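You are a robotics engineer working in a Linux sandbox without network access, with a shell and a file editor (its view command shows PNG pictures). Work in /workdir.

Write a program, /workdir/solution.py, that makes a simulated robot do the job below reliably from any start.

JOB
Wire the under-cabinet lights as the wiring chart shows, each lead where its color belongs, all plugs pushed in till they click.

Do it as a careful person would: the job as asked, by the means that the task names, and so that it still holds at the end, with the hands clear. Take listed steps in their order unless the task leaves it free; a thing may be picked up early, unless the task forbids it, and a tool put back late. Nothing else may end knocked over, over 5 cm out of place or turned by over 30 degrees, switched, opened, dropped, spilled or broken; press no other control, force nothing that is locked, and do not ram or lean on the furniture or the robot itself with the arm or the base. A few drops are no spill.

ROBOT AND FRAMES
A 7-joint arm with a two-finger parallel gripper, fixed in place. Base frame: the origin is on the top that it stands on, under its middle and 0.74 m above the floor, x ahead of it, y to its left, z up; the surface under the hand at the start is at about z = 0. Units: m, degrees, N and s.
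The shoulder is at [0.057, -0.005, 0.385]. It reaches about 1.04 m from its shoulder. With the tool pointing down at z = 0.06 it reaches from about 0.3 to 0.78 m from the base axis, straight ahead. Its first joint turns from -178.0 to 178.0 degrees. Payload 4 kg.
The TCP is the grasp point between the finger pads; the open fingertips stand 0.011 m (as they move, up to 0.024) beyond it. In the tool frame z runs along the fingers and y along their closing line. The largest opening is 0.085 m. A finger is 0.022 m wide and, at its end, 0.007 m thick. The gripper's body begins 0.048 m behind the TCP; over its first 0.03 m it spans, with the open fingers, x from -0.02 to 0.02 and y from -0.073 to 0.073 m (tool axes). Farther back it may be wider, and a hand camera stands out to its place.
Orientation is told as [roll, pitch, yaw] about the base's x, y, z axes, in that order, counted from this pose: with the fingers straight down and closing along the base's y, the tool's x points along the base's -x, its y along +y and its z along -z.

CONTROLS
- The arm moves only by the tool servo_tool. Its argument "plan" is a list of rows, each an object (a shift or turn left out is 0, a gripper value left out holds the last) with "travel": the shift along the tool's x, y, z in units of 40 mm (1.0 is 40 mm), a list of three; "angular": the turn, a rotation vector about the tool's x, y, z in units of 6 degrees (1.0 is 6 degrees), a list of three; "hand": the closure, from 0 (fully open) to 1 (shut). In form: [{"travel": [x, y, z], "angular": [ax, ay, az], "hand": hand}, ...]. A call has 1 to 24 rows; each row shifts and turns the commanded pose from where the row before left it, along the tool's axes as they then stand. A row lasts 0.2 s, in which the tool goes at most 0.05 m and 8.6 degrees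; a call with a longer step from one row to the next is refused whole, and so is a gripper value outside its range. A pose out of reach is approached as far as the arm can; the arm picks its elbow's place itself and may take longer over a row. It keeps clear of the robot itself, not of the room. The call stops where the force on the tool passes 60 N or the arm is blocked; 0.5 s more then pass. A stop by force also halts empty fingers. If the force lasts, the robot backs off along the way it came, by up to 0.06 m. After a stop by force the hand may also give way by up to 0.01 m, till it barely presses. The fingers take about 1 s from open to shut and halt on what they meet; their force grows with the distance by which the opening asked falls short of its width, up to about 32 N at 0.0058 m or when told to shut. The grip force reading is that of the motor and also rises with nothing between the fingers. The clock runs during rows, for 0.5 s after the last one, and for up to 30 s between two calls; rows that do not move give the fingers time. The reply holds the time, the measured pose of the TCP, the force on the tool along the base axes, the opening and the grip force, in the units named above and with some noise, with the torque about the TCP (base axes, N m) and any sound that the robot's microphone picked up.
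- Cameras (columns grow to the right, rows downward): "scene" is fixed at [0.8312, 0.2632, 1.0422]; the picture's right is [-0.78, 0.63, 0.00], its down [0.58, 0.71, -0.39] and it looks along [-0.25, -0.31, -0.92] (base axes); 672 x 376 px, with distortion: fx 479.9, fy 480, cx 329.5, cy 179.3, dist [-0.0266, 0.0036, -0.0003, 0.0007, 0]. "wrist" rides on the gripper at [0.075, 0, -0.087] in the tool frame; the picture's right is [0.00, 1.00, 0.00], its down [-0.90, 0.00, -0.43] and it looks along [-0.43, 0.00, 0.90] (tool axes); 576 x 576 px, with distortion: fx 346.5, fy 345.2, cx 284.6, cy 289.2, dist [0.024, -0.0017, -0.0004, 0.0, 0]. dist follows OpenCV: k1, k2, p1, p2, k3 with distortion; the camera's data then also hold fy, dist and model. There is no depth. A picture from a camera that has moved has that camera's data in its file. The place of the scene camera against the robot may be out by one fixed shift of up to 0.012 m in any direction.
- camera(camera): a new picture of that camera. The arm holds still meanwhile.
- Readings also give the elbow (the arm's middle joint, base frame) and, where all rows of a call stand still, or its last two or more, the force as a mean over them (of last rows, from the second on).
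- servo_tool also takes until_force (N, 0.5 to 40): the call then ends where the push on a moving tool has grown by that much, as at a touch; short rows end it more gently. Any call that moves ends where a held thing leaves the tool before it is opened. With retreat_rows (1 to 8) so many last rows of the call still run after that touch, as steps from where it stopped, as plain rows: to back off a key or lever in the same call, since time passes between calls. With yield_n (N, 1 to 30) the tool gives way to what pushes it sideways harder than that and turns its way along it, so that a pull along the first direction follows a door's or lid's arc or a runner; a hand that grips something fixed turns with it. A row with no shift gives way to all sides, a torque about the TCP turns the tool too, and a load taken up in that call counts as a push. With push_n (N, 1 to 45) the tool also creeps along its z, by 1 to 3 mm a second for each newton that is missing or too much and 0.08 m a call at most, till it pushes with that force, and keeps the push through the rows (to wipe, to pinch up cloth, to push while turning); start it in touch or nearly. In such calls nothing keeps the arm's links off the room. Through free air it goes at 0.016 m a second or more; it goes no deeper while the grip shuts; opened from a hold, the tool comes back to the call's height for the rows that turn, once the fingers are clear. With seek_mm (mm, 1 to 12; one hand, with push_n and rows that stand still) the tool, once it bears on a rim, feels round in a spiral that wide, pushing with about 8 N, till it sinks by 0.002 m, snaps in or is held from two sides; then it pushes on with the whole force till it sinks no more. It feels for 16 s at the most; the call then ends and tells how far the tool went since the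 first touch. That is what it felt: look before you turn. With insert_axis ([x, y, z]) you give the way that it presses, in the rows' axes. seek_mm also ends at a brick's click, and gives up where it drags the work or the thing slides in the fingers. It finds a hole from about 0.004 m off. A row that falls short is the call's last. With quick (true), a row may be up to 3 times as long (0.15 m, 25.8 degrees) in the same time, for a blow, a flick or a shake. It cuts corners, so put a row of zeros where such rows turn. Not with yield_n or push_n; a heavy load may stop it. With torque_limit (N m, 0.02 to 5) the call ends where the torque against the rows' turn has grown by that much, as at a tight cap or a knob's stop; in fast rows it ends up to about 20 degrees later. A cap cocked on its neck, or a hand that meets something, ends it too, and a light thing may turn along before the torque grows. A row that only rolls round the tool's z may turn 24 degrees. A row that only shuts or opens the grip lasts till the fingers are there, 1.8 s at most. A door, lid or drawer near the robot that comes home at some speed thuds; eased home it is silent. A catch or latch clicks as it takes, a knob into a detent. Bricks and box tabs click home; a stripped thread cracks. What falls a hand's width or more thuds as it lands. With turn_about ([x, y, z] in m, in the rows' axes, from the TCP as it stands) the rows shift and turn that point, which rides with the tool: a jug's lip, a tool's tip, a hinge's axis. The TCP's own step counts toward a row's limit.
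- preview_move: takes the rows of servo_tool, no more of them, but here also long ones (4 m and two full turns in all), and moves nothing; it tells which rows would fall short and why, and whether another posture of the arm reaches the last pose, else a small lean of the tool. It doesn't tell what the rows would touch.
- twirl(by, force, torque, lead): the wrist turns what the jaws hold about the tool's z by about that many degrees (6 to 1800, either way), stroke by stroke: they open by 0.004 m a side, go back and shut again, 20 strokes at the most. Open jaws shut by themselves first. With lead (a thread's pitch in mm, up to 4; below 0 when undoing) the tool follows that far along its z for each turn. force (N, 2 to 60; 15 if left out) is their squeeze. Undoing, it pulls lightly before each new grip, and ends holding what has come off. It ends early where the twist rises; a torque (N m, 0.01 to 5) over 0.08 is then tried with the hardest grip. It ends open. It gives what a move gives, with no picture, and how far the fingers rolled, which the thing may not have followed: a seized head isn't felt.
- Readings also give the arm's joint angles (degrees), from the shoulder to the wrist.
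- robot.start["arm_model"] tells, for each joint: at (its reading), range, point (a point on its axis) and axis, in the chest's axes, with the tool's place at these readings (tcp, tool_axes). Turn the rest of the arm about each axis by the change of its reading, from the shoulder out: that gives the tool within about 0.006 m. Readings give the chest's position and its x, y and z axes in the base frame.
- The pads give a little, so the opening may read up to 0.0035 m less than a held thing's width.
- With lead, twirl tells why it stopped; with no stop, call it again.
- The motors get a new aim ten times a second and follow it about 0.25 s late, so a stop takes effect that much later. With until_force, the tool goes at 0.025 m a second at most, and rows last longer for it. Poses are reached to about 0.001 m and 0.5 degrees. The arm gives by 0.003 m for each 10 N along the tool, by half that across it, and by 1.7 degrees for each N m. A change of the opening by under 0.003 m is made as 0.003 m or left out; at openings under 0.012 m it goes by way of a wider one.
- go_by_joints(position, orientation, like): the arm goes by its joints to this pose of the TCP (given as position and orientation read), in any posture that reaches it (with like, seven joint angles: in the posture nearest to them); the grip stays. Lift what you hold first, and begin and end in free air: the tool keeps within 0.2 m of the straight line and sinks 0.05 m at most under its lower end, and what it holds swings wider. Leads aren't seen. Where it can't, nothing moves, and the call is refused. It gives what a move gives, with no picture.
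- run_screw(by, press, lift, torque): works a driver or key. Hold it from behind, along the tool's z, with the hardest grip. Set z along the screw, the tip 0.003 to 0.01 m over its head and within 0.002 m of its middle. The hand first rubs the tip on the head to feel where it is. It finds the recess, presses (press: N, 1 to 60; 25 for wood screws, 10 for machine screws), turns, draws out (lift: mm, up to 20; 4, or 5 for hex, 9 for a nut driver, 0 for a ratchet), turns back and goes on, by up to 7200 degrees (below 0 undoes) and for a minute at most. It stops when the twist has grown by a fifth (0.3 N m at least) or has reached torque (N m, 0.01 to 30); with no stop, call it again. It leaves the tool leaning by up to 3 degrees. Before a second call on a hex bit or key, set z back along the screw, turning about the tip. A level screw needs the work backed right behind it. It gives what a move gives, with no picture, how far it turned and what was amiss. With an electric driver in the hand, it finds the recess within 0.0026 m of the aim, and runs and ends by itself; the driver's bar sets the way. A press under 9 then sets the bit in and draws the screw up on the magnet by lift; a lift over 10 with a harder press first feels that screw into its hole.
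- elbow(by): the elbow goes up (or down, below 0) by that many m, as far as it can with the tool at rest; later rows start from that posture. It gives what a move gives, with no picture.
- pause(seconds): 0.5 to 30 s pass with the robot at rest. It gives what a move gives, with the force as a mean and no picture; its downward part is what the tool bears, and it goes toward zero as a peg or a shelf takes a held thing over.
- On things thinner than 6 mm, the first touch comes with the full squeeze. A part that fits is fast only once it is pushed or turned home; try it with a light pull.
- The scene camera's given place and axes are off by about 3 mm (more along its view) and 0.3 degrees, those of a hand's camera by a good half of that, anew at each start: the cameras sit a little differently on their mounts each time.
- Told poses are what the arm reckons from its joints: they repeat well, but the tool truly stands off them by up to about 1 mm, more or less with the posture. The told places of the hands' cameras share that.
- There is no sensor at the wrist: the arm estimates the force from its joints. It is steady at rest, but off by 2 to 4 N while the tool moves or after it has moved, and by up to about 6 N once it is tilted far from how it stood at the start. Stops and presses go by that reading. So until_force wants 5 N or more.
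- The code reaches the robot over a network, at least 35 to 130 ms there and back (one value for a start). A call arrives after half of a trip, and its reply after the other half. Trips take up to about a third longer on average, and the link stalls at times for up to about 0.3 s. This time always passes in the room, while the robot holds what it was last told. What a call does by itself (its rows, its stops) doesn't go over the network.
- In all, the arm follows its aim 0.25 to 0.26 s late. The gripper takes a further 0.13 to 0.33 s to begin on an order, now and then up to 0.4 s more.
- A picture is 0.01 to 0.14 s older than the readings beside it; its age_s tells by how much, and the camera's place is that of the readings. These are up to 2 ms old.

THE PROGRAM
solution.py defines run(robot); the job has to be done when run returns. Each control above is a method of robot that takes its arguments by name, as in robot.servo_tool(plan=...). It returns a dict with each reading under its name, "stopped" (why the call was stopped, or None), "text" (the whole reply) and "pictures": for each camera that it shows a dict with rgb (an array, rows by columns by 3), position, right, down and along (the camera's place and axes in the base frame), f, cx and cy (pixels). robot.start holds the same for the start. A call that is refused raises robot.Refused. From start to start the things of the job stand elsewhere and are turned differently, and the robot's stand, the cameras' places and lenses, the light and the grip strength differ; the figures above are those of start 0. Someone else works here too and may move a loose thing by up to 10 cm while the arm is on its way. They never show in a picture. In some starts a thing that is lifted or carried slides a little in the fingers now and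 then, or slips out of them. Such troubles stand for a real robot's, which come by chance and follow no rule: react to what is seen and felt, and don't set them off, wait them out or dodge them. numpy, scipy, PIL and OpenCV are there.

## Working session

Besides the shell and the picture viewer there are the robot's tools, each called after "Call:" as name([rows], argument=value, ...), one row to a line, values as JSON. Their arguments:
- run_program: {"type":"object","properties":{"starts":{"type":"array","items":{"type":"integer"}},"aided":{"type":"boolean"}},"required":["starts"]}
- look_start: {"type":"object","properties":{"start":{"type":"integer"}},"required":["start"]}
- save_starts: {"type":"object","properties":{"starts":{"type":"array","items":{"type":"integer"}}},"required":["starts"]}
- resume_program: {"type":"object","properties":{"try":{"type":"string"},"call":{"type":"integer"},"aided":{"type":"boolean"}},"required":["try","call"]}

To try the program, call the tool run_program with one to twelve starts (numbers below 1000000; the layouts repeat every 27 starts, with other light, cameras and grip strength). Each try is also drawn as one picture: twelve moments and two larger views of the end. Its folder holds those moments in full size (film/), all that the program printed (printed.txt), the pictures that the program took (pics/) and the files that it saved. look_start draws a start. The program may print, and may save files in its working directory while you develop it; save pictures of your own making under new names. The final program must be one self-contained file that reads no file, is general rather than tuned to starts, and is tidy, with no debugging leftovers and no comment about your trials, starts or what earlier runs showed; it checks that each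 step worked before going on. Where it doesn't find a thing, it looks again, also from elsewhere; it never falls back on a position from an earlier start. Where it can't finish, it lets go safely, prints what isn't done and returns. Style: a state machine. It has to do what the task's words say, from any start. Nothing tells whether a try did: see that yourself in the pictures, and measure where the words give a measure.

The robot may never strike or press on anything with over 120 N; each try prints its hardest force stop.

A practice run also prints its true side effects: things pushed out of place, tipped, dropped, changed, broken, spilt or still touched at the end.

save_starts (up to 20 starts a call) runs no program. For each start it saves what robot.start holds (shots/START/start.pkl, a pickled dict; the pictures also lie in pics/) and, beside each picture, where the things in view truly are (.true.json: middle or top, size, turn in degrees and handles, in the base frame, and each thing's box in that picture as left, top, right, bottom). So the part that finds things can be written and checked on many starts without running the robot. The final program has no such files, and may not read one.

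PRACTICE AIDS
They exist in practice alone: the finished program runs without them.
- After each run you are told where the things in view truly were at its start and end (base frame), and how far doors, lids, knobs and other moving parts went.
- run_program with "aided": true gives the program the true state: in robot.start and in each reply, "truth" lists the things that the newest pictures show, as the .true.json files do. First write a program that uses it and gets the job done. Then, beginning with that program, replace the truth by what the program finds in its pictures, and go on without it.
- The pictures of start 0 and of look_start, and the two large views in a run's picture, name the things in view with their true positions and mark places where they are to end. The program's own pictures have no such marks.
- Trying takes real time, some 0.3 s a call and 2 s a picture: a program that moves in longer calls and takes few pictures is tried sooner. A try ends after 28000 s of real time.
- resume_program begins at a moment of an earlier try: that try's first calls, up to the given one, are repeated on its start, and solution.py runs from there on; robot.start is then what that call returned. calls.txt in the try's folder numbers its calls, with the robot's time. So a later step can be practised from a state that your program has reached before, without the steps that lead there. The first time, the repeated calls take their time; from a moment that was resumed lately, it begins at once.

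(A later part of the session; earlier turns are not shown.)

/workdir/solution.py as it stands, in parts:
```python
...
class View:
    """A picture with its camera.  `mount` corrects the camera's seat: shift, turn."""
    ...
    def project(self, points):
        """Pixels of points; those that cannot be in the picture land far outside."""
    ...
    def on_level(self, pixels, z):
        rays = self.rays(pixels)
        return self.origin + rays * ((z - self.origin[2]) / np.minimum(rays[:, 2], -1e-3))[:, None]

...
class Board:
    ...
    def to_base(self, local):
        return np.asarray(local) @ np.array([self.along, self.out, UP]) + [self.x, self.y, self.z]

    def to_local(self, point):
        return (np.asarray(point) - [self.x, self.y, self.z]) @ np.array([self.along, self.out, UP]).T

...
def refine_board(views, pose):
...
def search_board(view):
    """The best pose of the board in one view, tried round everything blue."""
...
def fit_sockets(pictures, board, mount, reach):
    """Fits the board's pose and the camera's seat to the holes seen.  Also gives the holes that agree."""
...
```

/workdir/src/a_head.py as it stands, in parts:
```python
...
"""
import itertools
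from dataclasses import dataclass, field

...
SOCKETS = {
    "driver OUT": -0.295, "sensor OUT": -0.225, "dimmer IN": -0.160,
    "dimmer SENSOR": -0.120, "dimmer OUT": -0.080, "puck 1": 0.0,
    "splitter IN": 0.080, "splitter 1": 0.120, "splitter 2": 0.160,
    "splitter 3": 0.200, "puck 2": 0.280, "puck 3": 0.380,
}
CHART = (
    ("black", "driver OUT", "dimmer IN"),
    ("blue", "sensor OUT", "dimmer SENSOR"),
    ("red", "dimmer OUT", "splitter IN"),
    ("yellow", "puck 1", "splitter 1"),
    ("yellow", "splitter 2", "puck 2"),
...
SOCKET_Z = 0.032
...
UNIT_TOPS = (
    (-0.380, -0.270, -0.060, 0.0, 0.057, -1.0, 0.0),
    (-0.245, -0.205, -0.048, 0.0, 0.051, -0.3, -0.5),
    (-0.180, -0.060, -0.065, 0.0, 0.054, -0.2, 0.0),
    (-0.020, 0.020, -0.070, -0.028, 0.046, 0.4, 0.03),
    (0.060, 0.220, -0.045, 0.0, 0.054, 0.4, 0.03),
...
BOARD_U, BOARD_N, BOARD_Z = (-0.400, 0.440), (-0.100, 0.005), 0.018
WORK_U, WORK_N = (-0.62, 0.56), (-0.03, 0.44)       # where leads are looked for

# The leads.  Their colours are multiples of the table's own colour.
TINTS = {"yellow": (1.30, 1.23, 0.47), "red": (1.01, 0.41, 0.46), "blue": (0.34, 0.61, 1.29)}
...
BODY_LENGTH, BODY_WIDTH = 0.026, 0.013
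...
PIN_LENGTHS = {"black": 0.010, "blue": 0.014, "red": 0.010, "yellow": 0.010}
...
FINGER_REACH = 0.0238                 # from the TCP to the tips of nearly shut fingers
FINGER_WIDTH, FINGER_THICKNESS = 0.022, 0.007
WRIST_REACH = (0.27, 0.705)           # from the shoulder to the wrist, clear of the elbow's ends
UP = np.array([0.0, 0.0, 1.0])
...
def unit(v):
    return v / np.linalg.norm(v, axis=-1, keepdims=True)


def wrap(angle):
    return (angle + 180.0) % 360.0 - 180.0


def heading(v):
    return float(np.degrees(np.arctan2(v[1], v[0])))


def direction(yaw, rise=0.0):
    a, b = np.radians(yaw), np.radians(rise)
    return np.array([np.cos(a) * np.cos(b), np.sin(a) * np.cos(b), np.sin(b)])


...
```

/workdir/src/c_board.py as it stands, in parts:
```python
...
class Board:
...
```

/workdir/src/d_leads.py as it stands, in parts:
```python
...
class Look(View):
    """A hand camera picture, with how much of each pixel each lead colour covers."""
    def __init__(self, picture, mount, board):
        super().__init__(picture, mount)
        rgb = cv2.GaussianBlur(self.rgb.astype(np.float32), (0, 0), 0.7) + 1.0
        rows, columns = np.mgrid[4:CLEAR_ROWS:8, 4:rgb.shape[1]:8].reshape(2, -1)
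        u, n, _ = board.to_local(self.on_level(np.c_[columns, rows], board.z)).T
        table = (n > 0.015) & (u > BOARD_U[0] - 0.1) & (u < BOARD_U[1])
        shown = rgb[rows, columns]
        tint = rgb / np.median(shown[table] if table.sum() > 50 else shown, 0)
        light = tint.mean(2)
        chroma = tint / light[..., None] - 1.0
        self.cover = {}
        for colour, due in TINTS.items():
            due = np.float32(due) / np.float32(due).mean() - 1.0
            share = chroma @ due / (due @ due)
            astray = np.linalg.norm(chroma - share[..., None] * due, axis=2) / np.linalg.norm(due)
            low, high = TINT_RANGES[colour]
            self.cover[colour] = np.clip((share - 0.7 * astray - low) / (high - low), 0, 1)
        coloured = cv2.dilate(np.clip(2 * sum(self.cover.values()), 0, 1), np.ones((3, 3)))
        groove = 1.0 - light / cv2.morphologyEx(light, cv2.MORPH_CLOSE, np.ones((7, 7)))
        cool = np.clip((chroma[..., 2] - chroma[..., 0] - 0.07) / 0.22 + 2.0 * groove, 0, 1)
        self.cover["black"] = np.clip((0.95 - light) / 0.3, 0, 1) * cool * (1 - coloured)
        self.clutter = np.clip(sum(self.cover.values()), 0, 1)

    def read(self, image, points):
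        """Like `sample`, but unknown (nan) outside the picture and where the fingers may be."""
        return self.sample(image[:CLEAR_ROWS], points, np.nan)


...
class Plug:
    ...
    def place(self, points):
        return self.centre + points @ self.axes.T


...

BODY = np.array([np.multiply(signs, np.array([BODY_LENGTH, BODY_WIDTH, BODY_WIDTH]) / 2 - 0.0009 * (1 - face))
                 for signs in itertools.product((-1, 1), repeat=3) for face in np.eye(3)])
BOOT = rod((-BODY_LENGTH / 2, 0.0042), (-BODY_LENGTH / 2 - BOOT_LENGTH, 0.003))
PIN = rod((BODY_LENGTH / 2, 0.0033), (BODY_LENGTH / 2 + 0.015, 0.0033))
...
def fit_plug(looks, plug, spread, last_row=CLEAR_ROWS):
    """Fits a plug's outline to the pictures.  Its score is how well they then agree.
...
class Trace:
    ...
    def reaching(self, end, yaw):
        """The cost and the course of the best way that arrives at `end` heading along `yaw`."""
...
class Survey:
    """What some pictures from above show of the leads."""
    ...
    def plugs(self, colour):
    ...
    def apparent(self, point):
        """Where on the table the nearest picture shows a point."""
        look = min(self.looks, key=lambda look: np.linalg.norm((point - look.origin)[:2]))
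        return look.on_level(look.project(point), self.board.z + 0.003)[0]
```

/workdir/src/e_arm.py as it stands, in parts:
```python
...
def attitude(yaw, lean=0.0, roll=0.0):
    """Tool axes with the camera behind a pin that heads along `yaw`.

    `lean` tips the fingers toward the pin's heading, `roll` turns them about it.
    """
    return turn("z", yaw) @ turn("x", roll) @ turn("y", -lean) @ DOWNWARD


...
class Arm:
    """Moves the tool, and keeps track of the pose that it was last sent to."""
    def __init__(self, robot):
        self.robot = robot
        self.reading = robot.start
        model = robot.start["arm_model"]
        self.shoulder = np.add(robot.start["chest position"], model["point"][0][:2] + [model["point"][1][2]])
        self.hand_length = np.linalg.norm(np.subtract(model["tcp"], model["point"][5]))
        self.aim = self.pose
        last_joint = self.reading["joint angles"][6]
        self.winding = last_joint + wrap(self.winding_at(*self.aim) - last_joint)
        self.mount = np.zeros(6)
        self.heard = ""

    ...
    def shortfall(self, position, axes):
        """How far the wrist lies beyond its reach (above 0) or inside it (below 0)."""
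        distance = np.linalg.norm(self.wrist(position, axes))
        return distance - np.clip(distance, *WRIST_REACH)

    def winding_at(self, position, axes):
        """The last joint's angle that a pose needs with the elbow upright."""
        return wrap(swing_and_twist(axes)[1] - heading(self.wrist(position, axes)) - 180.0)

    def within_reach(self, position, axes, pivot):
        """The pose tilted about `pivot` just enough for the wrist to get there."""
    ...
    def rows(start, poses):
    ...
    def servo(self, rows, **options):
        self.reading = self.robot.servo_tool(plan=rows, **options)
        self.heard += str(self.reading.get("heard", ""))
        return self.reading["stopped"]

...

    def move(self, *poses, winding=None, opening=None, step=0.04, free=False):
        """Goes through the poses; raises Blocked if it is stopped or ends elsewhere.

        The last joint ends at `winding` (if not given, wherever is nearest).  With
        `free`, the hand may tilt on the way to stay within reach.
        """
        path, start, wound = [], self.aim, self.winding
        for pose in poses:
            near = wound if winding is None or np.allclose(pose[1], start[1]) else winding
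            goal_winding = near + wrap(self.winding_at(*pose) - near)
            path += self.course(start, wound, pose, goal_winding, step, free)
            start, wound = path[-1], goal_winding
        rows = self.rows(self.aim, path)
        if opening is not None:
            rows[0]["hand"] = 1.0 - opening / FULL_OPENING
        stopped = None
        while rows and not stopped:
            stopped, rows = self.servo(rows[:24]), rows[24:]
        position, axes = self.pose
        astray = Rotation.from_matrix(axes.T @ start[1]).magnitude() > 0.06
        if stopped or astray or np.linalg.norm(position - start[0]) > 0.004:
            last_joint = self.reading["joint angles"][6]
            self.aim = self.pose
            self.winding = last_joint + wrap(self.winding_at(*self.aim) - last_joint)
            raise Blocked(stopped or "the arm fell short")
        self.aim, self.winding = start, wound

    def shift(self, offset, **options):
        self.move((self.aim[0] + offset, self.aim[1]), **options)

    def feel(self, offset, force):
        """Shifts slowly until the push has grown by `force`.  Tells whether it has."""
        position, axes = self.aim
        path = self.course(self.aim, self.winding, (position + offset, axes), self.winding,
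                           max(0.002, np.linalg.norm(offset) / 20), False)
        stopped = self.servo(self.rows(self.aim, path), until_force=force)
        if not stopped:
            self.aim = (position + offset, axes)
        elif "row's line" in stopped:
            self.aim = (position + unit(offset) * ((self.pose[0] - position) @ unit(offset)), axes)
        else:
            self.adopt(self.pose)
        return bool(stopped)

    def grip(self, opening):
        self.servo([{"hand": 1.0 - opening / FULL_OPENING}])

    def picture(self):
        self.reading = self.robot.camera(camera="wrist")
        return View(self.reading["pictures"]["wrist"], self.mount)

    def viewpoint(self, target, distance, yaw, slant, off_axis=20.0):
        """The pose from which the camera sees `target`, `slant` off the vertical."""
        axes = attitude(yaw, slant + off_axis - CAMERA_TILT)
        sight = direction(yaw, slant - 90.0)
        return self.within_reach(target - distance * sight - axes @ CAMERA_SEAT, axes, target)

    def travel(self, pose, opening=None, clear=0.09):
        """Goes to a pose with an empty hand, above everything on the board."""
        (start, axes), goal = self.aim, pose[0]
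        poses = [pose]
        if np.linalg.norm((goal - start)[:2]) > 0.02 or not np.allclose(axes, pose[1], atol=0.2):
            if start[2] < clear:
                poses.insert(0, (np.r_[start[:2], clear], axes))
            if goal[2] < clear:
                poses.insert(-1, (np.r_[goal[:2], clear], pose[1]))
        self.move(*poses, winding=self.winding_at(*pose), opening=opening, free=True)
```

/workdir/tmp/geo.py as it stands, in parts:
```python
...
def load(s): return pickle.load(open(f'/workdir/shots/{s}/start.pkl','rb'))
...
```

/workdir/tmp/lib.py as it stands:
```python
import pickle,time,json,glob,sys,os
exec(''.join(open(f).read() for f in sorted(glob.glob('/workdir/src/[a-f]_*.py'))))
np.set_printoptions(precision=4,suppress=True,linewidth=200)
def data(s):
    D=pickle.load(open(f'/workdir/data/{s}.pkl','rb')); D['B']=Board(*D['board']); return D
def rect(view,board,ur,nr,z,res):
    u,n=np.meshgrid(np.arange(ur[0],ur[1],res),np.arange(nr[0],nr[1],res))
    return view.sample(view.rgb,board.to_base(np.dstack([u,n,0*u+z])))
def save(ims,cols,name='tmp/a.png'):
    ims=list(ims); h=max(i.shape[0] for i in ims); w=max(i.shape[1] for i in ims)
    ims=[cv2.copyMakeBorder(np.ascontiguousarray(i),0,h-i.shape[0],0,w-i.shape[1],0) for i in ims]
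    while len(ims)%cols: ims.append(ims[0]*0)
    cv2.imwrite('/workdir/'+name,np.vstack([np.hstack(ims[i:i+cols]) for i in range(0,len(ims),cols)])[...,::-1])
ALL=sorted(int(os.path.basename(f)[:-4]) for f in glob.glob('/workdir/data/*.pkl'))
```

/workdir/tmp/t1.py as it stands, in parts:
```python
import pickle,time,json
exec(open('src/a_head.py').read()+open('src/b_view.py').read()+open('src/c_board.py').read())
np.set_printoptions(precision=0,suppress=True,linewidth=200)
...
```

```bash
cd /workdir; python - <<'EOF'
s=open('src/a_head.py').read()
s=s.replace('''FINGER_WIDTH, FINGER_THICKNESS = 0.022, 0.007
''','''# A finger's outline: distance from its tip, half its width, its thickness.
FINGER_PROFILE = np.array([(0.0, 0.011, 0.007), (0.008, 0.011, 0.011), (0.033, 0.011, 0.012),
                           (0.040, 0.020, 0.018), (0.044, 0.015, 0.030), (0.051, 0.015, 0.033),
                           (0.089, 0.020, 0.063)])
WINDING_LIMIT = 178.0                 # of the last joint
''')
open('src/a_head.py','w').write(s)
s=open('src/e_arm.py').read()
s=s.replace('''step=0.04, free=False):
        """Goes through''','''step=0.04, free=False, settle=0):
        """Goes through''')
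s=s.replace('''        rows = self.rows(self.aim, path)
        if opening''','''        rows = self.rows(self.aim, path) + [{"travel": [0.0, 0.0, 0.0]}] * settle
        if opening''')
s=s.replace("start[0]) > 0.004:","start[0]) > 0.009:")
s=s.replace('''opening=opening, free=True)
''','''opening=opening, free=True, settle=1)
''')
s=s.replace('''    def picture(self):
        self.reading = self.robot.camera(camera="wrist")
        return View(self.reading["pictures"]["wrist"], self.mount)
''','''    def picture(self, camera="wrist"):
        self.reading = self.robot.camera(camera=camera)
        return self.reading["pictures"][camera]
''').replace("        self.mount = np.zeros(6)\n","")
s=s.replace('''    def feel(self, offset, force):''','''    def trim(self, position):
        """Takes out what the arm lacks of `position`."""
        for _ in range(2):
            miss = position - self.pose[0]
            if np.linalg.norm(miss) < 0.0007:
                break
            self.shift(miss, settle=1)

    def feel(self, offset, force):''')
open('src/e_arm.py','w').write(s)
EOF
cat > src/f_plan.py <<'EOF'
# ---------------------------------------------------------------- grasps

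@dataclass
class Hold:
    """How a plug sits in the fingers: its centre in tool axes, and the lean that levels it."""
    centre: np.ndarray
    lean: float

    def plug(self, colour, pose):
        position, axes = pose
        return Plug(colour, position + axes @ self.centre, axes @ direction(180.0, self.lean))

    def pose(self, centre, yaw, roll=0.0):
        axes = attitude(yaw, self.lean, roll)
        return centre - axes @ self.centre, axes

    @staticmethod
    def of(plug, pose):
        position, axes = pose
        axis = plug.axis @ axes
        return Hold((plug.centre - position) @ axes * [1, 0, 1], heading([-axis[0], axis[2]]))


@dataclass
class Grasp:
    pose: tuple
    opening: float
    cost: float


@functools.cache
def hand_points(opening):
    """Points on the outline of both fingers, in tool axes."""
    points = []
    for back in np.arange(0.0, FINGER_PROFILE[-1, 0], 0.004):
        width, thickness = (np.interp(back, FINGER_PROFILE[:, 0], FINGER_PROFILE[:, k]) for k in (1, 2))
        points += [(x, side * (opening / 2 + y), FINGER_REACH - back)
                   for x in (-width, 0.0, width) for y in (0.0, thickness / 2, thickness) for side in (-1, 1)]
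    return np.array(points)


def board_gap(board, pose, opening):
    """How far the fingers stay from the board and its units."""
    points = board.to_local(pose[0] + hand_points(opening) @ pose[1].T)[:, None]
    beyond = np.maximum(SOLIDS[:, 0::2] - points, points - SOLIDS[:, 1::2])
    return beyond.max(2).min()


def lowest(pose, opening):
    return pose[0][2] + (hand_points(opening) @ pose[1][2]).min()


def crowding(looks, board, pose, inner, opening, levels):
    """The share of the fingers' room, at the worst of some heights, that leads take up in all looks."""
    position, axes = pose
    across = np.arange(inner, opening / 2 + 0.0085, 0.0015)
    room = position + np.array([(x, side * y, FINGER_REACH) for x in np.linspace(-0.012, 0.012, 9)
                                for y in across for side in (-1, 1)]) @ axes.T
    worst = 0.0
    for level in levels:
        points = room + axes[:, 2] * ((board.z + level - room[:, 2:]) / axes[2, 2])
        taken = np.fmin.reduce([look.read(look.clutter, points) for look in looks])
        worst = max(worst, np.mean(taken > 0.6))
    return worst


def seating_pose(arm, board, socket, hold):
    """The tool's pose with the held plug home in a socket, rolled no more than its reach needs."""
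    home = board.socket(socket) + BODY_LENGTH / 2 * board.out
    for roll in sorted(range(-35, 36, 5), key=abs):
        position, axes = hold.pose(home, board.inward_yaw, roll)
        if (all(arm.shortfall(position + n * board.out, axes) == 0 for n in (0.0, 0.03))
                and board_gap(board, (position, axes), 0.022) > 0.001):
            return (position, axes), roll
    return None, 0.0


def plan_grasp(arm, board, looks, plug, socket=None):
    """The best way to take a plug, so that it can go into `socket` if one is named; or None."""
    options = []
    rise = np.degrees(np.arcsin(plug.axis[2]))
    for lean, roll, floor, opening in itertools.product(
            (0, 8, -8, 16, -16, 24, 32), (0, 10, -10, 20, -20), (0.002, 0.0052), (0.025, 0.019)):
        cost = (lean / 25) ** 2 + (roll / 14) ** 2 + 0.6 * (floor > 0.002) + 0.4 * (opening < 0.025)
        options.append((cost, lean, roll, floor, opening))
    best = None
    for cost, lean, roll, floor, opening in sorted(options):
        if best and cost >= best.cost:
            break
        axes = attitude(plug.yaw, lean + rise, roll)
        position = plug.centre - axes @ [-0.0015, 0.0, FINGER_REACH - 0.006]
        position += axes[:, 2] * max(0.0, board.z + floor - lowest((position, axes), opening)) / axes[2, 2]
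        pose, hold = (position, axes), Hold.of(plug, (position, axes))
        if (hold.centre[2] > FINGER_REACH + 0.0012 or board_gap(board, pose, opening) < 0.0015
                or any(arm.shortfall(position + z * UP, axes) for z in (0.0, 0.03))):
            continue
        if socket:
            seated, seated_roll = seating_pose(arm, board, socket, hold)
            if seated is None:
                continue
            cost += (seated_roll / 30) ** 2
        levels = (0.003,) * (floor < 0.005) + ((0.012, 0.022, 0.032) if len(looks) > 1 else ())
        crowd = crowding(looks, board, pose, BODY_WIDTH / 2 + 0.003, opening, levels)
        cost += 20.0 * crowd
        if crowd < 0.08 and (best is None or cost < best.cost):
            best = Grasp(pose, opening, cost)
    return best


EOF
python - <<'EOF'
s=open('/workdir/src/a_head.py').read()
s=s.replace("import itertools\n","import functools\nimport itertools\n")
s=s.replace("WORK_U, WORK_N =",'''# What the hand must keep off: u from, u to, n from, n to, z from, z to.
SOLIDS = np.array([(*BOARD_U, *BOARD_N, -1.0, BOARD_Z)]
                  + [(*top[:4], 0.0, top[4]) for top in UNIT_TOPS]
                  + [(u - 0.013, u + 0.013, -0.028, 0.0, 0.0, 0.046)
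                     for name, u in SOCKETS.items() if "puck" in name])
WORK_U, WORK_N =''')
open('/workdir/src/a_head.py','w').write(s)
EOF
cat > src/g_job.py <<'EOF'
# ---------------------------------------------------------------- the job

class Wiring:
    """The state machine.  Each state is a method that returns the next one."""

    def __init__(self, robot):
        self.robot = robot
        self.arm = Arm(robot)
        self.board, self.mount = None, np.zeros(6)
        self.seated = {}                  # socket: colour of the plug that clicked into it
        self.survey = None
        self.plug = self.socket = self.grasp = self.hold = None

    def run(self):
        state = self.find_board
        for _ in range(400):
            if state is None:
                break
            state = state()

    def look(self, pose=None, opening=None):
        if pose is not None:
            self.arm.travel(pose, opening)
        return Look(self.arm.picture(), self.mount, self.board)

    def from_near_end(self, places):
        """Places along the board, beginning on the hand's side."""
        return places if self.board.to_local(self.arm.aim[0])[0] < 0 else places[::-1]

    def find_board(self):
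        self.board, score = search_board(View(self.robot.start["pictures"]["scene"]))
        return self.calibrate

    def calibrate(self):
        arm, board = self.arm, self.board
        views = [self.look(arm.viewpoint(board.to_base([u, 0.11, 0]), 0.46, board.inward_yaw, 0.0))
                 for u in self.from_near_end((-0.19, 0.19))]
        self.board = board = refine_board(views, (board.x, board.y, board.yaw))[0]
        pictures = []
        for u, swing, slant, distance in self.from_near_end(HOLE_VIEWS):
            pose = arm.viewpoint(board.to_base([u, 0, SOCKET_Z]), distance, board.inward_yaw + swing, slant, 8.0)
            pictures.append(self.look(pose).picture)
        mount = np.zeros(6)
        for reach in (0.012, 0.003):
            board, mount, agreeing = fit_sockets(pictures, board, mount, reach)
        self.board, self.mount, self.agreeing = board, mount, agreeing
        return self.take_survey

    def take_survey(self):
        arm, board = self.arm, self.board
        looks = [self.look(arm.viewpoint(board.to_base([u, 0.14, 0]), 0.45, board.inward_yaw, 0.0, 15.0))
                 for u in self.from_near_end((-0.2, 0.19))]
        self.survey = Survey(looks, board)
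        return self.choose

    def home(self, socket):
        board = self.board
        return Plug(self.seated.get(socket), board.socket(socket) + BODY_LENGTH / 2 * board.out, -board.out)

    def loose_plugs(self, colour):
        taken = [look.on_level(look.project(self.home(socket).centre), 0.008)[0]
                 for socket in self.seated for look in self.survey.looks if self.seated[socket] == colour]
        return [plug for plug in self.survey.plugs(colour)
                if all(np.linalg.norm(plug.centre - spot) > 0.012 for spot in taken)]

    def choose(self):
        board, survey = self.board, self.survey
        for colour, first, second in CHART:
            if (first in self.seated) != (second in self.seated):
                anchor, self.socket = (first, second) if first in self.seated else (second, first)
                trace = survey.trace(self.home(anchor))
                self.ranked = sorted(((trace.reaching(survey.apparent(p.tail), p.yaw)[0], p) for p in self.loose_plugs(colour)), key=lambda r: r[0])
                if not self.ranked:
                    return None
                self.plug = self.ranked[0][1]
                return self.inspect
        options = []
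        for colour, first, second in CHART:
            if first not in self.seated:
                for plug in self.loose_plugs(colour):
                    socket = second if plug.axis @ board.along > 0 else first
                    look = min(survey.looks, key=lambda look: np.linalg.norm(plug.centre - look.origin))
                    grasp = plan_grasp(self.arm, board, [look], plug, socket)
                    if grasp:
                        u, n, _ = board.to_local(plug.centre)
                        options.append((0.3 * grasp.cost + 10 * n + 3 * abs(u - SOCKETS[socket]), plug, socket))
        if not options:
            return None
        _, self.plug, self.socket = min(options, key=lambda o: o[0])
        return self.inspect

    def inspect(self):
        arm, board, plug = self.arm, self.board, self.plug
        side = plug.axes[:, 1] * np.sign(plug.axes[:, 1] @ board.out)
        above = arm.viewpoint(plug.centre, 0.19, plug.yaw, 15.0, 10.5)
        aside = arm.within_reach(above[0] + 0.085 * side, above[1], plug.centre)
        looks = [self.look(aside, 0.025), self.look(above)]
        self.plug = plug = fit_plug(looks, plug, (0.006, 0.006, 0.006, 15.0, 8.0))
        self.grasp = plan_grasp(arm, board, looks, plug, self.socket)
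        if plug.score < 0.6 or self.grasp is None:
            return None
        return self.take

    def take(self):
        arm = self.arm
        position, axes = self.grasp.pose
        arm.move((position - 0.05 * axes[:, 2], axes), (position - 0.016 * axes[:, 2], axes), opening=self.grasp.opening, free=True)
        arm.trim(position - 0.016 * axes[:, 2])
        arm.feel(0.016 * axes[:, 2], 10.0)
        arm.grip(0.0)
        self.hold = Hold.of(self.plug, arm.pose)
        if not 0.0105 < arm.opening < 0.018:
            arm.grip(0.025)
            return self.take_survey
        return self.carry

    def carry(self):
        arm, board = self.arm, self.board
        (position, axes), _ = seating_pose(arm, board, self.socket, self.hold)
        ready = position + (PIN_LENGTHS[self.plug.colour] + 0.008) * board.out
        start, start_axes = arm.aim
        way = ready + 0.025 * board.out - start
        lifted = start + 0.055 * UP + 0.015 * unit(way * [1, 1, 0])
        arm.move((lifted, start_axes), (ready + 0.025 * board.out + 0.035 * UP, axes), (ready, axes),
                 winding=arm.winding_at(position, axes), step=0.02, free=True, settle=1)
        arm.trim(ready)
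        self.inhand = self.look()
        return self.insert

    def insert(self):
        arm, board = self.arm, self.board
        arm.heard = ""
        arm.feel(-(PIN_LENGTHS[self.plug.colour] + 0.028) * board.out, 25.0)
        if "snap" in arm.heard:
            self.seated[self.socket] = self.plug.colour
        else:
            return None
        return self.release

    def release(self):
        arm = self.arm
        arm.grip(0.024)
        arm.shift(0.003 * self.board.out - 0.04 * arm.aim[1][:, 2], free=True)
        return self.take_survey


def run(robot):
    Wiring(robot).run()
EOF
python - <<'EOF'
s=open('/workdir/src/a_head.py').read()
s=s.replace("# The leads.  Their",'''# Views of the holes: u, yaw against the board, slant, distance.
HOLE_VIEWS = ((-0.17, 25, 40, 0.20), (-0.12, -25, 30, 0.20), (0.06, 0, 45, 0.19),
              (0.16, 30, 35, 0.20), (0.29, -25, 40, 0.22))

# The leads.  Their''')
open('/workdir/src/a_head.py','w').write(s)
EOF
cat > tmp/dev.py <<'EOF'


# ======== DEV HARNESS
import pickle, time, traceback
np.set_printoptions(precision=4,suppress=True,linewidth=200)
_LOG=[]; _PICS=[]
def log(*a): _LOG.append(' '.join(str(x) for x in a))
class _Proxy:
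    def __init__(s,r): s._r=r; s.start=r.start; s.Refused=r.Refused; s.n=0
    def __getattr__(s,k):
        f=getattr(s._r,k)
        def g(**kw):
            s.n+=1; r=f(**kw)
            if k=='camera':
                _PICS.append(r['pictures'][kw['camera']]); log('    pic',len(_PICS)-1,'call',s.n)
            else:
                log('    call',s.n,k,len(kw.get('plan',[])),{a:b for a,b in kw.items() if a!='plan'},'t',r['t'],'pos',r['position'],'F',r['wrist_force'],'op',r['opening'],'j7',r['joint angles'][6],r.get('heard',''),(r['stopped'] or '')[:150])
            return r
        return g
def _desc(w):
    o=''
    if w.plug is not None:
        p=w.plug; o+=f' {p.colour} {w.board.to_local(p.centre)*1000} yaw {wrap(p.yaw-w.board.yaw):.0f} rise {np.degrees(np.arcsin(p.axis[2])):.0f} sc {p.score:.2f} -> {w.socket}'
    return o
def _wrap(name):
    f=getattr(Wiring,name)
    def g(self):
        t=time.process_time(); log('>',name)
        r=f(self); o=''
        if name=='calibrate': o=f'{self.board} {self.mount*1000} {len(getattr(self,"agreeing",[]))}'
        if name in('choose','inspect'): o=_desc(self)
        if name=='choose' and hasattr(self,'ranked'): o+=str([round(r[0]) for r in self.ranked])
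        if name=='inspect' and self.grasp: o+=f' grasp cost {self.grasp.cost:.2f} op {self.grasp.opening} low {lowest(self.grasp.pose,self.grasp.opening)*1000:.1f}'
        if name in('take','align','correct') and self.hold: o=f'{self.hold.centre*1000} {self.hold.lean:.1f} op {self.arm.opening}'
        log('<',name,o,'=>',getattr(r,'__name__',None),f'cpu {time.process_time()-t:.1f}')
        _STATES.append((name,self.robot.n,len(_PICS),pickle.dumps({k:(vars(v) if hasattr(v,'__dict__') else v) for k,v in vars(self).items() if k in('board','mount','seated','plug','socket','hold','grasp')})))
        return r
    g.__name__=name; setattr(Wiring,name,g)
_STATES=[]
for _n in 'find_board calibrate take_survey choose inspect take carry align insert correct release free_plug rake tow put_down check recover give_up reseat'.split():
    if hasattr(Wiring,_n): _wrap(_n)
def run(robot):
    w=Wiring(_Proxy(robot))
    try: (globals().get('experiment') or Wiring.run)(w)
    except Exception: log(traceback.format_exc()); print(traceback.format_exc()[-600:])
    print('seated',len(w.seated),'calls',w.robot.n,'t',w.arm.reading['t'])
    open('log.txt','w').write('\n'.join(_LOG)+'\n')
    pickle.dump(dict(pics=_PICS,states=_STATES),open('dev.pkl','wb'))
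EOF
cat > build.sh <<'EOF'
#!/bin/bash
cd /workdir
cat src/[a-g]_*.py > solution.py
if [ "$1" != final ]; then cat tmp/dev.py $1 >> solution.py; fi
python -c "import ast;ast.parse(open('/workdir/solution.py').read())"
EOF
chmod +x build.sh; ./build.sh
```

```text
(no output)
```

Call:
run_program(starts=[0])

```text
start 0: the program ran to its end; ended at 79 s after 51 calls; force stops 0; side effects: light supply b is still touched; picture: runs/011_start0/film.png
truly, at the start (base frame, m): black lead middle [0.592, -0.154, 0.003]; black plug middle [0.715, -0.265, 0.007], turned -156.0 degrees; black plug middle [0.468, -0.042, 0.007], turned -163.0 degrees; blue lead middle [0.651, -0.14, 0.003]; blue plug middle [0.778, -0.252, 0.007], turned -171.0 degrees; blue plug middle [0.525, -0.028, 0.007], turned -180.0 degrees; red lead middle [0.769, -0.143, 0.003]; red plug middle [0.873, -0.274, 0.007], turned -172.0 degrees; red plug middle [0.666, -0.012, 0.007], turned -161.0 degrees; yellow lead middle [0.319, 0.12, 0.003]; yellow plug middle [0.454, 0.023, 0.007], turned 78.0 degrees; yellow plug middle [0.184, 0.218, 0.007], turned 73.0 degrees; yellow lead middle [0.447, 0.236, 0.003]; yellow plug middle [0.573, 0.127, 0.007], turned 73.0 degrees; yellow plug middle [0.32, 0.344, 0.007], turned 69.0 degrees; yellow lead middle [0.402, 0.193, 0.003]
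truly, at the end (base frame, m): black lead middle [0.702, -0.168, 0.016]; black plug middle [0.692, -0.284, 0.032], turned -42.0 degrees; black plug middle [0.603, -0.182, 0.034], turned 53.0 degrees; blue lead middle [0.651, -0.14, 0.003]; blue plug middle [0.778, -0.253, 0.007], turned -167.0 degrees; blue plug middle [0.525, -0.028, 0.007], turned 180.0 degrees; red lead middle [0.769, -0.143, 0.003]; red plug middle [0.873, -0.274, 0.007], turned -172.0 degrees; red plug middle [0.666, -0.012, 0.007], turned -161.0 degrees; yellow lead middle [0.319, 0.12, 0.003]; yellow plug middle [0.454, 0.023, 0.007], turned 78.0 degrees; yellow plug middle [0.184, 0.218, 0.007], turned 73.0 degrees; yellow lead middle [0.447, 0.236, 0.003]; yellow plug middle [0.573, 0.127, 0.007], turned 73.0 degrees; yellow plug middle [0.32, 0.344, 0.007], turned 69.0 degrees; yellow lead middle [0.402, 0.193, 0.003]
seated 1 calls 51 t 79.0
```

```bash
cd /workdir; cut -c1-260 runs/011_start0/log.txt | tail -n +18
```

```text
< calibrate Board(x=np.float64(0.47457419774340937), y=np.float64(-0.08472836412639094), yaw=np.float64(134.92636859576), z=np.float64(-0.0004582208608593818)) [ 0.8239 -1.7821 -1.3288  0.7702  4.6702 -1.6442] 22 => take_survey cpu 1.0
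> take_survey
    call 15 servo_tool 7 {} t 21.6 pos [0.3987, 0.1078, 0.3511] F [0.0, -1.4, -0.4] op 0.0851 j7 31.4  
    pic 7 call 16
    call 17 servo_tool 11 {} t 24.5 pos [0.6733, -0.1691, 0.3496] F [-0.8, -1.8, 0.3] op 0.0851 j7 56.9  
    pic 8 call 18
< take_survey  => choose cpu 0.1
> choose
< choose  black [-296.6553   43.6524    7.999 ] yaw -178 rise -0 sc 0.77 -> driver OUT => inspect cpu 1.2
> inspect
    call 19 servo_tool 15 {} t 29.4 pos [0.7774, -0.2148, 0.1091] F [-0.4, -2.2, 0.7] op 0.0247 j7 143.6  
    pic 9 call 20
    call 21 servo_tool 4 {} t 31.0 pos [0.7276, -0.2801, 0.1058] F [0.4, -1.9, 0.4] op 0.0247 j7 149.6  
    pic 10 call 22
< inspect  black [-297.0725   43.5669    7.4298] yaw -177 rise -1 sc 0.84 -> driver OUT grasp cost 0.64 op 0.025 low 1.5 => take cpu 0.2
> take
    call 23 servo_tool 3 {} t 32.7 pos [0.7141, -0.256, 0.0456] F [0.0, -0.9, -0.4] op 0.0247 j7 139.2  
    call 24 servo_tool 2 {} t 33.7 pos [0.7158, -0.2545, 0.0446] F [-0.3, -1.1, 0.4] op 0.0247 j7 139.2  
    call 25 servo_tool 2 {} t 34.7 pos [0.715, -0.2555, 0.0456] F [0.0, -0.9, 0.3] op 0.0247 j7 139.2  
    call 26 servo_tool 8 {'until_force': 10.0} t 36.8 pos [0.7139, -0.2589, 0.0299] F [1.2, -0.3, 1.2] op 0.0247 j7 139.3  
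    call 27 servo_tool 1 {} t 38.2 pos [0.7139, -0.2588, 0.0303] F [0.9, -1.1, 3.3] op 0.0137 j7 138.6  
< take [-1.6698  0.     23.925 ] 8.2 op 0.0137 => carry cpu 0.0
> carry
    call 28 servo_tool 21 {} t 43.0 pos [0.706, -0.2676, 0.0564] F [0.0, -2.2, -0.9] op 0.0137 j7 52.9  
    call 29 servo_tool 2 {} t 44.0 pos [0.7065, -0.2667, 0.0539] F [-0.1, -2.7, 0.5] op 0.0137 j7 52.6  
    call 30 servo_tool 2 {} t 44.9 pos [0.708, -0.2664, 0.0547] F [-0.4, -2.3, 0.3] op 0.0137 j7 52.7  
    pic 11 call 31
< carry  => insert cpu 0.1
> insert
    call 32 servo_tool 20 {'until_force': 25.0} t 49.6 pos [0.6927, -0.2791, 0.0561] F [15.8, 11.2, -2.2] op 0.0133 j7 53.7 snap 
< insert  => release cpu 0.0
> release
    call 33 servo_tool 1 {} t 51.2 pos [0.6928, -0.2789, 0.0561] F [0.1, -1.3, 0.5] op 0.0239 j7 53.7  
    call 34 servo_tool 2 {} t 52.2 pos [0.6829, -0.2848, 0.0929] F [1.4, -1.6, -1.5] op 0.0239 j7 53.8  
< release  => take_survey cpu 0.0
> take_survey
    call 35 servo_tool 9 {} t 54.5 pos [0.6737, -0.1692, 0.3512] F [1.3, -3.0, 1.7] op 0.0239 j7 55.7  
    pic 12 call 36
    call 37 servo_tool 11 {} t 57.4 pos [0.3982, 0.1074, 0.3504] F [2.0, -2.2, 0.6] op 0.0239 j7 29.7  
    pic 13 call 38
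< take_survey  => choose cpu 0.1
> choose
< choose  black [-31.4088  55.1475   7.998 ] yaw 24 rise -0 sc 0.78 -> dimmer IN[11] => inspect cpu 0.7
> inspect
    call 39 servo_tool 11 {} t 61.0 pos [0.5416, 0.0185, 0.1032] F [-0.5, -1.8, -0.2] op 0.0239 j7 -31.8  
    pic 14 call 40
    call 41 servo_tool 4 {} t 62.5 pos [0.5109, -0.0602, 0.1047] F [-1.3, -0.9, 0.3] op 0.0239 j7 -23.4  
    pic 15 call 42
< inspect  black [-31.7128  52.7913   4.8779] yaw 26 rise -4 sc 0.79 -> dimmer IN grasp cost 0.59 op 0.019 low 1.5 => take cpu 0.3
> take
    call 43 servo_tool 2 {} t 64.3 pos [0.5323, -0.0706, 0.0422] F [-0.9, -1.5, 0.7] op 0.0194 j7 -23.5  
    call 44 servo_tool 2 {} t 65.3 pos [0.533, -0.0695, 0.0422] F [-0.4, -1.5, 0.0] op 0.0194 j7 -23.6  
    call 45 servo_tool 8 {'until_force': 10.0} t 67.4 pos [0.5341, -0.07, 0.026] F [0.0, -2.4, 1.6] op 0.0194 j7 -23.7  
    call 46 servo_tool 1 {} t 69.0 pos [0.534, -0.0701, 0.0259] F [-0.1, -2.3, 1.9] op 0.0133 j7 -23.7  
< take [-1.2008 -0.     21.4483] 0.3 op 0.0133 => carry cpu 0.0
> carry
    call 47 servo_tool 17 {} t 73.0 pos [0.6091, -0.1765, 0.0531] F [0.9, -0.7, 0.3] op 0.0133 j7 40.3  
    call 48 servo_tool 2 {} t 73.9 pos [0.6109, -0.1749, 0.0536] F [0.6, -1.8, -0.1] op 0.0133 j7 40.1  
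    call 49 servo_tool 2 {} t 74.9 pos [0.6105, -0.1749, 0.0522] F [0.9, -1.8, 0.3] op 0.0133 j7 40.1  
    pic 16 call 50
< carry  => insert cpu 0.1
> insert
    call 51 servo_tool 20 {'until_force': 25.0} t 79.0 pos [0.6022, -0.1821, 0.053] F [1.8, -1.1, -0.2] op 0.0129 j7 42.3  stopped in row 17: the force on the tool changed by as much as was asked; the commanded pose now lies on the row's line, as far along as 
< insert  => None cpu 0.0
```

View /workdir/runs/011_start0/film.png

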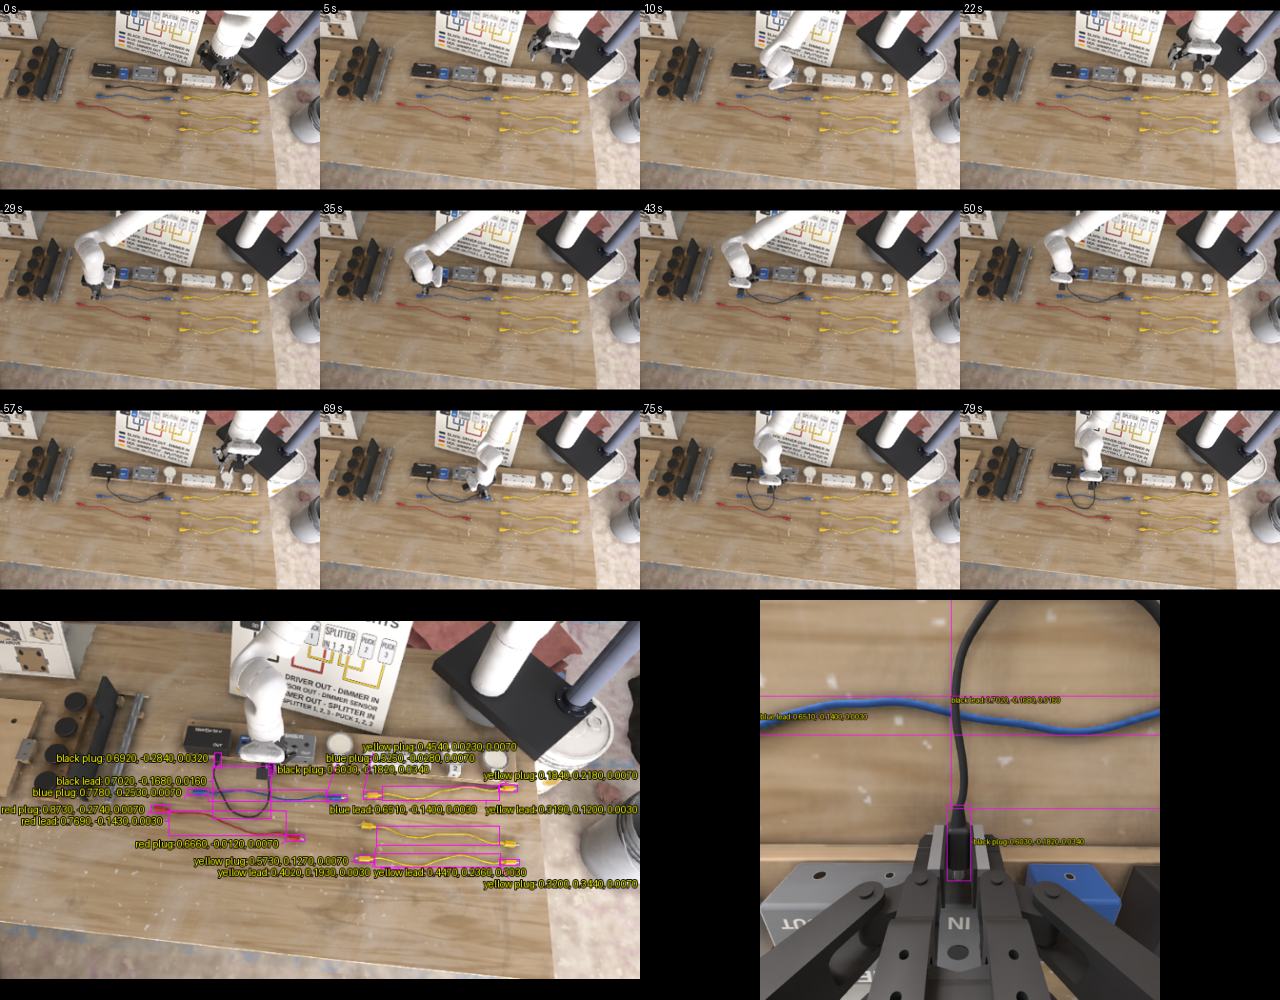

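```bash
cd /workdir; cat >> tmp/lib.py <<'EOF'
class Run:
    def __init__(s,name):
        s.dir=glob.glob(f'/workdir/runs/*{name}')[-1]
        D=pickle.load(open(s.dir+'/dev.pkl','rb')); s.pics=D['pics']
        s.states=[(a,b,c,pickle.loads(d)) for a,b,c,d in D['states']]
        st=[x for x in s.states if x[0]=='calibrate'] or s.states
        s.B=Board(**st[-1][3]['board']); s.mount=st[-1][3]['mount']
    def look(s,i): return Look(s.pics[i],s.mount,s.B)
def overlay(look,plug,zoom=5,half=40,cover=False):
    c=np.round(look.project(plug.centre)).astype(int); 
    im=look.rgb if not cover else np.repeat((look.cover[plug.colour]*255).astype(np.uint8)[...,None],3,2)
    im=cv2.getRectSubPix(np.ascontiguousarray(im),(2*half+1,2*half+1),(float(c[0]),float(c[1])))
    im=cv2.resize(im,None,fx=zoom,fy=zoom,interpolation=cv2.INTER_CUBIC)
    for part in (BODY,BOOT,rod((0.013,0.00275),(0.013+PIN_LENGTHS[plug.colour],0.00275))):
        p=((look.project(plug.place(part))-c+half+0.5)*zoom-0.5)
        cv2.polylines(im,[cv2.convexHull((p*8).astype(np.int32))],True,(0,255,0),1,cv2.LINE_AA,3)
    return im
EOF
cat > tmp/v7.py <<'EOF'
exec(open('/workdir/tmp/lib.py').read())
R=Run('011_start0'); ims=[]
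for name,call,npic,st in R.states:
    if name=='inspect':
        p=Plug(**st['plug'])
        for i in (npic-2,npic-1):
            L=R.look(i); ims+=[overlay(L,p),overlay(L,p,cover=True)]
save(ims,4)
EOF
python tmp/v7.py
```

```text
(no output)
```

View /workdir/tmp/a.png

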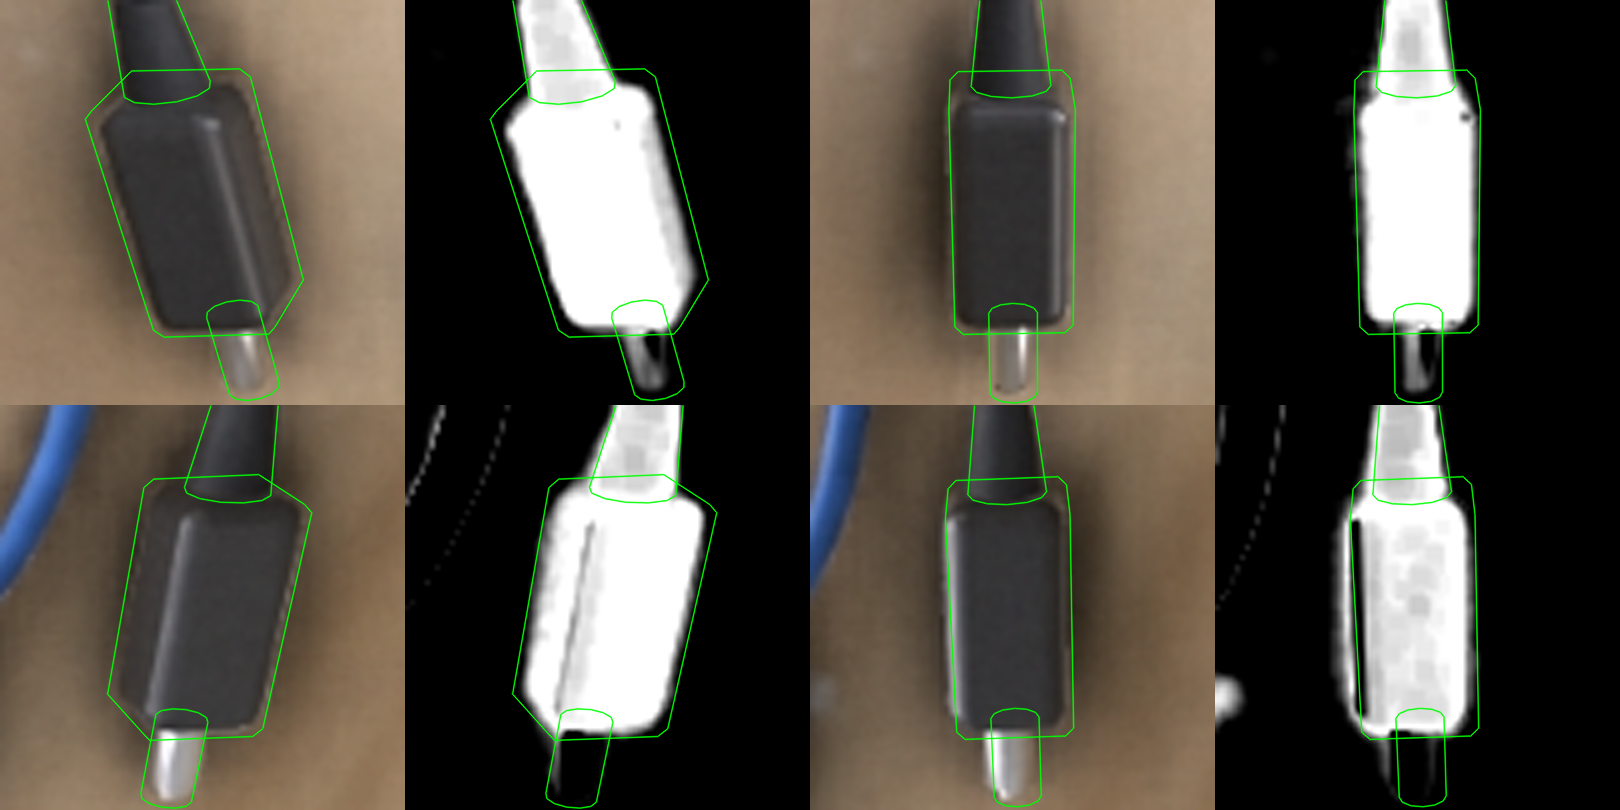

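```bash
cd /workdir; python - <<'EOF'
s=open('src/d_leads.py').read()
a=s.index('BODY = np.array'); b=s.index('BOOT = rod')
s=s[:a]+'''BODY = np.array([np.multiply(signs, [0.0105, 0.004, 0.004] + 0.0025 * unit(np.array(way, float)))
                 for signs in itertools.product((-1, 1), repeat=3)
                 for way in itertools.product((0, 1), repeat=3) if any(way)])
'''+s[b:]
s=s.replace('''        self.cover["black"] = np.clip((0.95 - light) / 0.3, 0, 1) * cool * (1 - coloured)
''','''        dark = np.clip((0.95 - cv2.morphologyEx(light, cv2.MORPH_OPEN, np.ones((5, 5)))) / 0.3, 0, 1)
        self.cover["black"] = dark * cool * (1 - coloured)
''')
open('src/d_leads.py','w').write(s)
EOF
cat > tmp/v7.py <<'EOF'
exec(open('/workdir/tmp/lib.py').read())
R=Run('011_start0'); ims=[]
for name,call,npic,st in R.states:
    if name=='choose': p0=Plug(**st['plug'])
    if name=='inspect':
        Ls=[R.look(i) for i in (npic-2,npic-1)]
        p=fit_plug(Ls,p0,(0.006, 0.006, 0.006, 15.0, 8.0)); print(R.B.to_local(p.centre)*1000,p.axis,p.score)
        for L in Ls: ims+=[overlay(L,p),overlay(L,p,cover=True)]
save(ims,4)
EOF
python tmp/v7.py
cat > tmp/x1.py <<'EOF'
def experiment(w):
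    arm=w.arm
    for p,yaw in [((0.71,-0.26,0.12),-45),((0.53,-0.07,0.12),160),((0.25,0.2,0.12),200)]:
        arm.travel((np.array(p),attitude(yaw)))
        e=lambda: np.round((arm.pose[0]-arm.aim[0])*1000,1)
        print('after',e(),end=' ')
        for k in range(3): arm.servo([{"travel":[0,0,0]}]*2); print(e(),end=' ')
        print()
        for d in [(0,0,-0.02),(0.02,0,0),(0,0.02,0),(0.001,0,0),(0.001,0,0),(0,0,0.001),(0,0,0.001),(-0.02,0,0)]:
            arm.shift(np.array(d),step=0.005); print(e(),end=' ')
        print()
EOF
./build.sh tmp/x1.py
```

```text
[-297.0885   43.6062    7.7769] [ 0.7447 -0.6671  0.0198] 0.8984381121354921
[-31.7301  53.9457   7.0958] [-0.9371  0.349  -0.0106] 0.8423626443602392
```

Call:
run_program(starts=[0])

```text
start 0: the program ran to its end; ended at 48 s after 36 calls; force stops 0; side effects: none; picture: runs/012_start0/film.png
truly, at the start (base frame, m): black lead middle [0.592, -0.154, 0.003]; black plug middle [0.715, -0.265, 0.007], turned -156.0 degrees; black plug middle [0.468, -0.042, 0.007], turned -163.0 degrees; blue lead middle [0.651, -0.14, 0.003]; blue plug middle [0.778, -0.252, 0.007], turned -171.0 degrees; blue plug middle [0.525, -0.028, 0.007], turned -180.0 degrees; red lead middle [0.769, -0.143, 0.003]; red plug middle [0.873, -0.274, 0.007], turned -172.0 degrees; red plug middle [0.666, -0.012, 0.007], turned -161.0 degrees; yellow lead middle [0.319, 0.12, 0.003]; yellow plug middle [0.454, 0.023, 0.007], turned 78.0 degrees; yellow plug middle [0.184, 0.218, 0.007], turned 73.0 degrees; yellow lead middle [0.447, 0.236, 0.003]; yellow plug middle [0.573, 0.127, 0.007], turned 73.0 degrees; yellow plug middle [0.32, 0.344, 0.007], turned 69.0 degrees; yellow lead middle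 [0.402, 0.193, 0.003]
truly, at the end (base frame, m): black lead middle [0.592, -0.154, 0.003]; black plug middle [0.715, -0.265, 0.007], turned -156.0 degrees; black plug middle [0.468, -0.042, 0.007], turned -163.0 degrees; blue lead middle [0.651, -0.14, 0.003]; blue plug middle [0.778, -0.252, 0.007], turned -171.0 degrees; blue plug middle [0.525, -0.028, 0.007], turned -180.0 degrees; red lead middle [0.769, -0.143, 0.003]; red plug middle [0.873, -0.274, 0.007], turned -172.0 degrees; red plug middle [0.666, -0.012, 0.007], turned -161.0 degrees; yellow lead middle [0.319, 0.12, 0.003]; yellow plug middle [0.454, 0.023, 0.007], turned 78.0 degrees; yellow plug middle [0.184, 0.218, 0.007], turned 73.0 degrees; yellow lead middle [0.447, 0.236, 0.003]; yellow plug middle [0.573, 0.127, 0.007], turned 73.0 degrees; yellow plug middle [0.32, 0.344, 0.007], turned 69.0 degrees; yellow lead middle [0.402, 0.193, 0.003]
after [-0.3  0.2 -1.1] [-0.3  0.1 -0.6] [-0.4  0.1 -0.6] [-0.4  0.1 -0.6] 
[ 0.   0.5 -0.9] [-0.5  0.2 -0.7] [-0.7 -0.7  0. ] [ 0.1 -0.3 -0.4] [ 0.5  0.  -0.3] [ 0.2 -0.1 -0.2] [0.4 0.1 0.2] [-0.1 -0.3 -0.1] 
after [ 0.2 -0.7  0.6] [ 0.2 -0.8  0.3] [ 0.3 -0.8  0.4] [ 0.2 -0.8  0.4] 
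[ 0.2 -0.2  0.1] [0.4 0.2 0.4] [ 1.  -0.6  0.4] [ 0.  -0.5  0.4] [ 0.8 -0.1  0.3] [ 0.8 -0.3  0.6] [ 0.7 -0.2  0.5] [ 0.2 -0.6  0.3] 
after [-0.1 -0.7  0.1] [ 0.1 -0.8  0.2] [ 0.1 -0.8  0.2] [ 0.1 -0.8  0.2] 
[ 0.1 -0.3  0.7] [ 0.3 -0.7  0.9] [ 0.3 -0.7  0.6] [0.2 0.2 0.7] [-0.2 -0.5  0.5] [-0.3 -0.4  0.6] [-0.2 -0.4  0.6] [ 0.  -0.7  0.1] 
seated 0 calls 36 t 48.1
```

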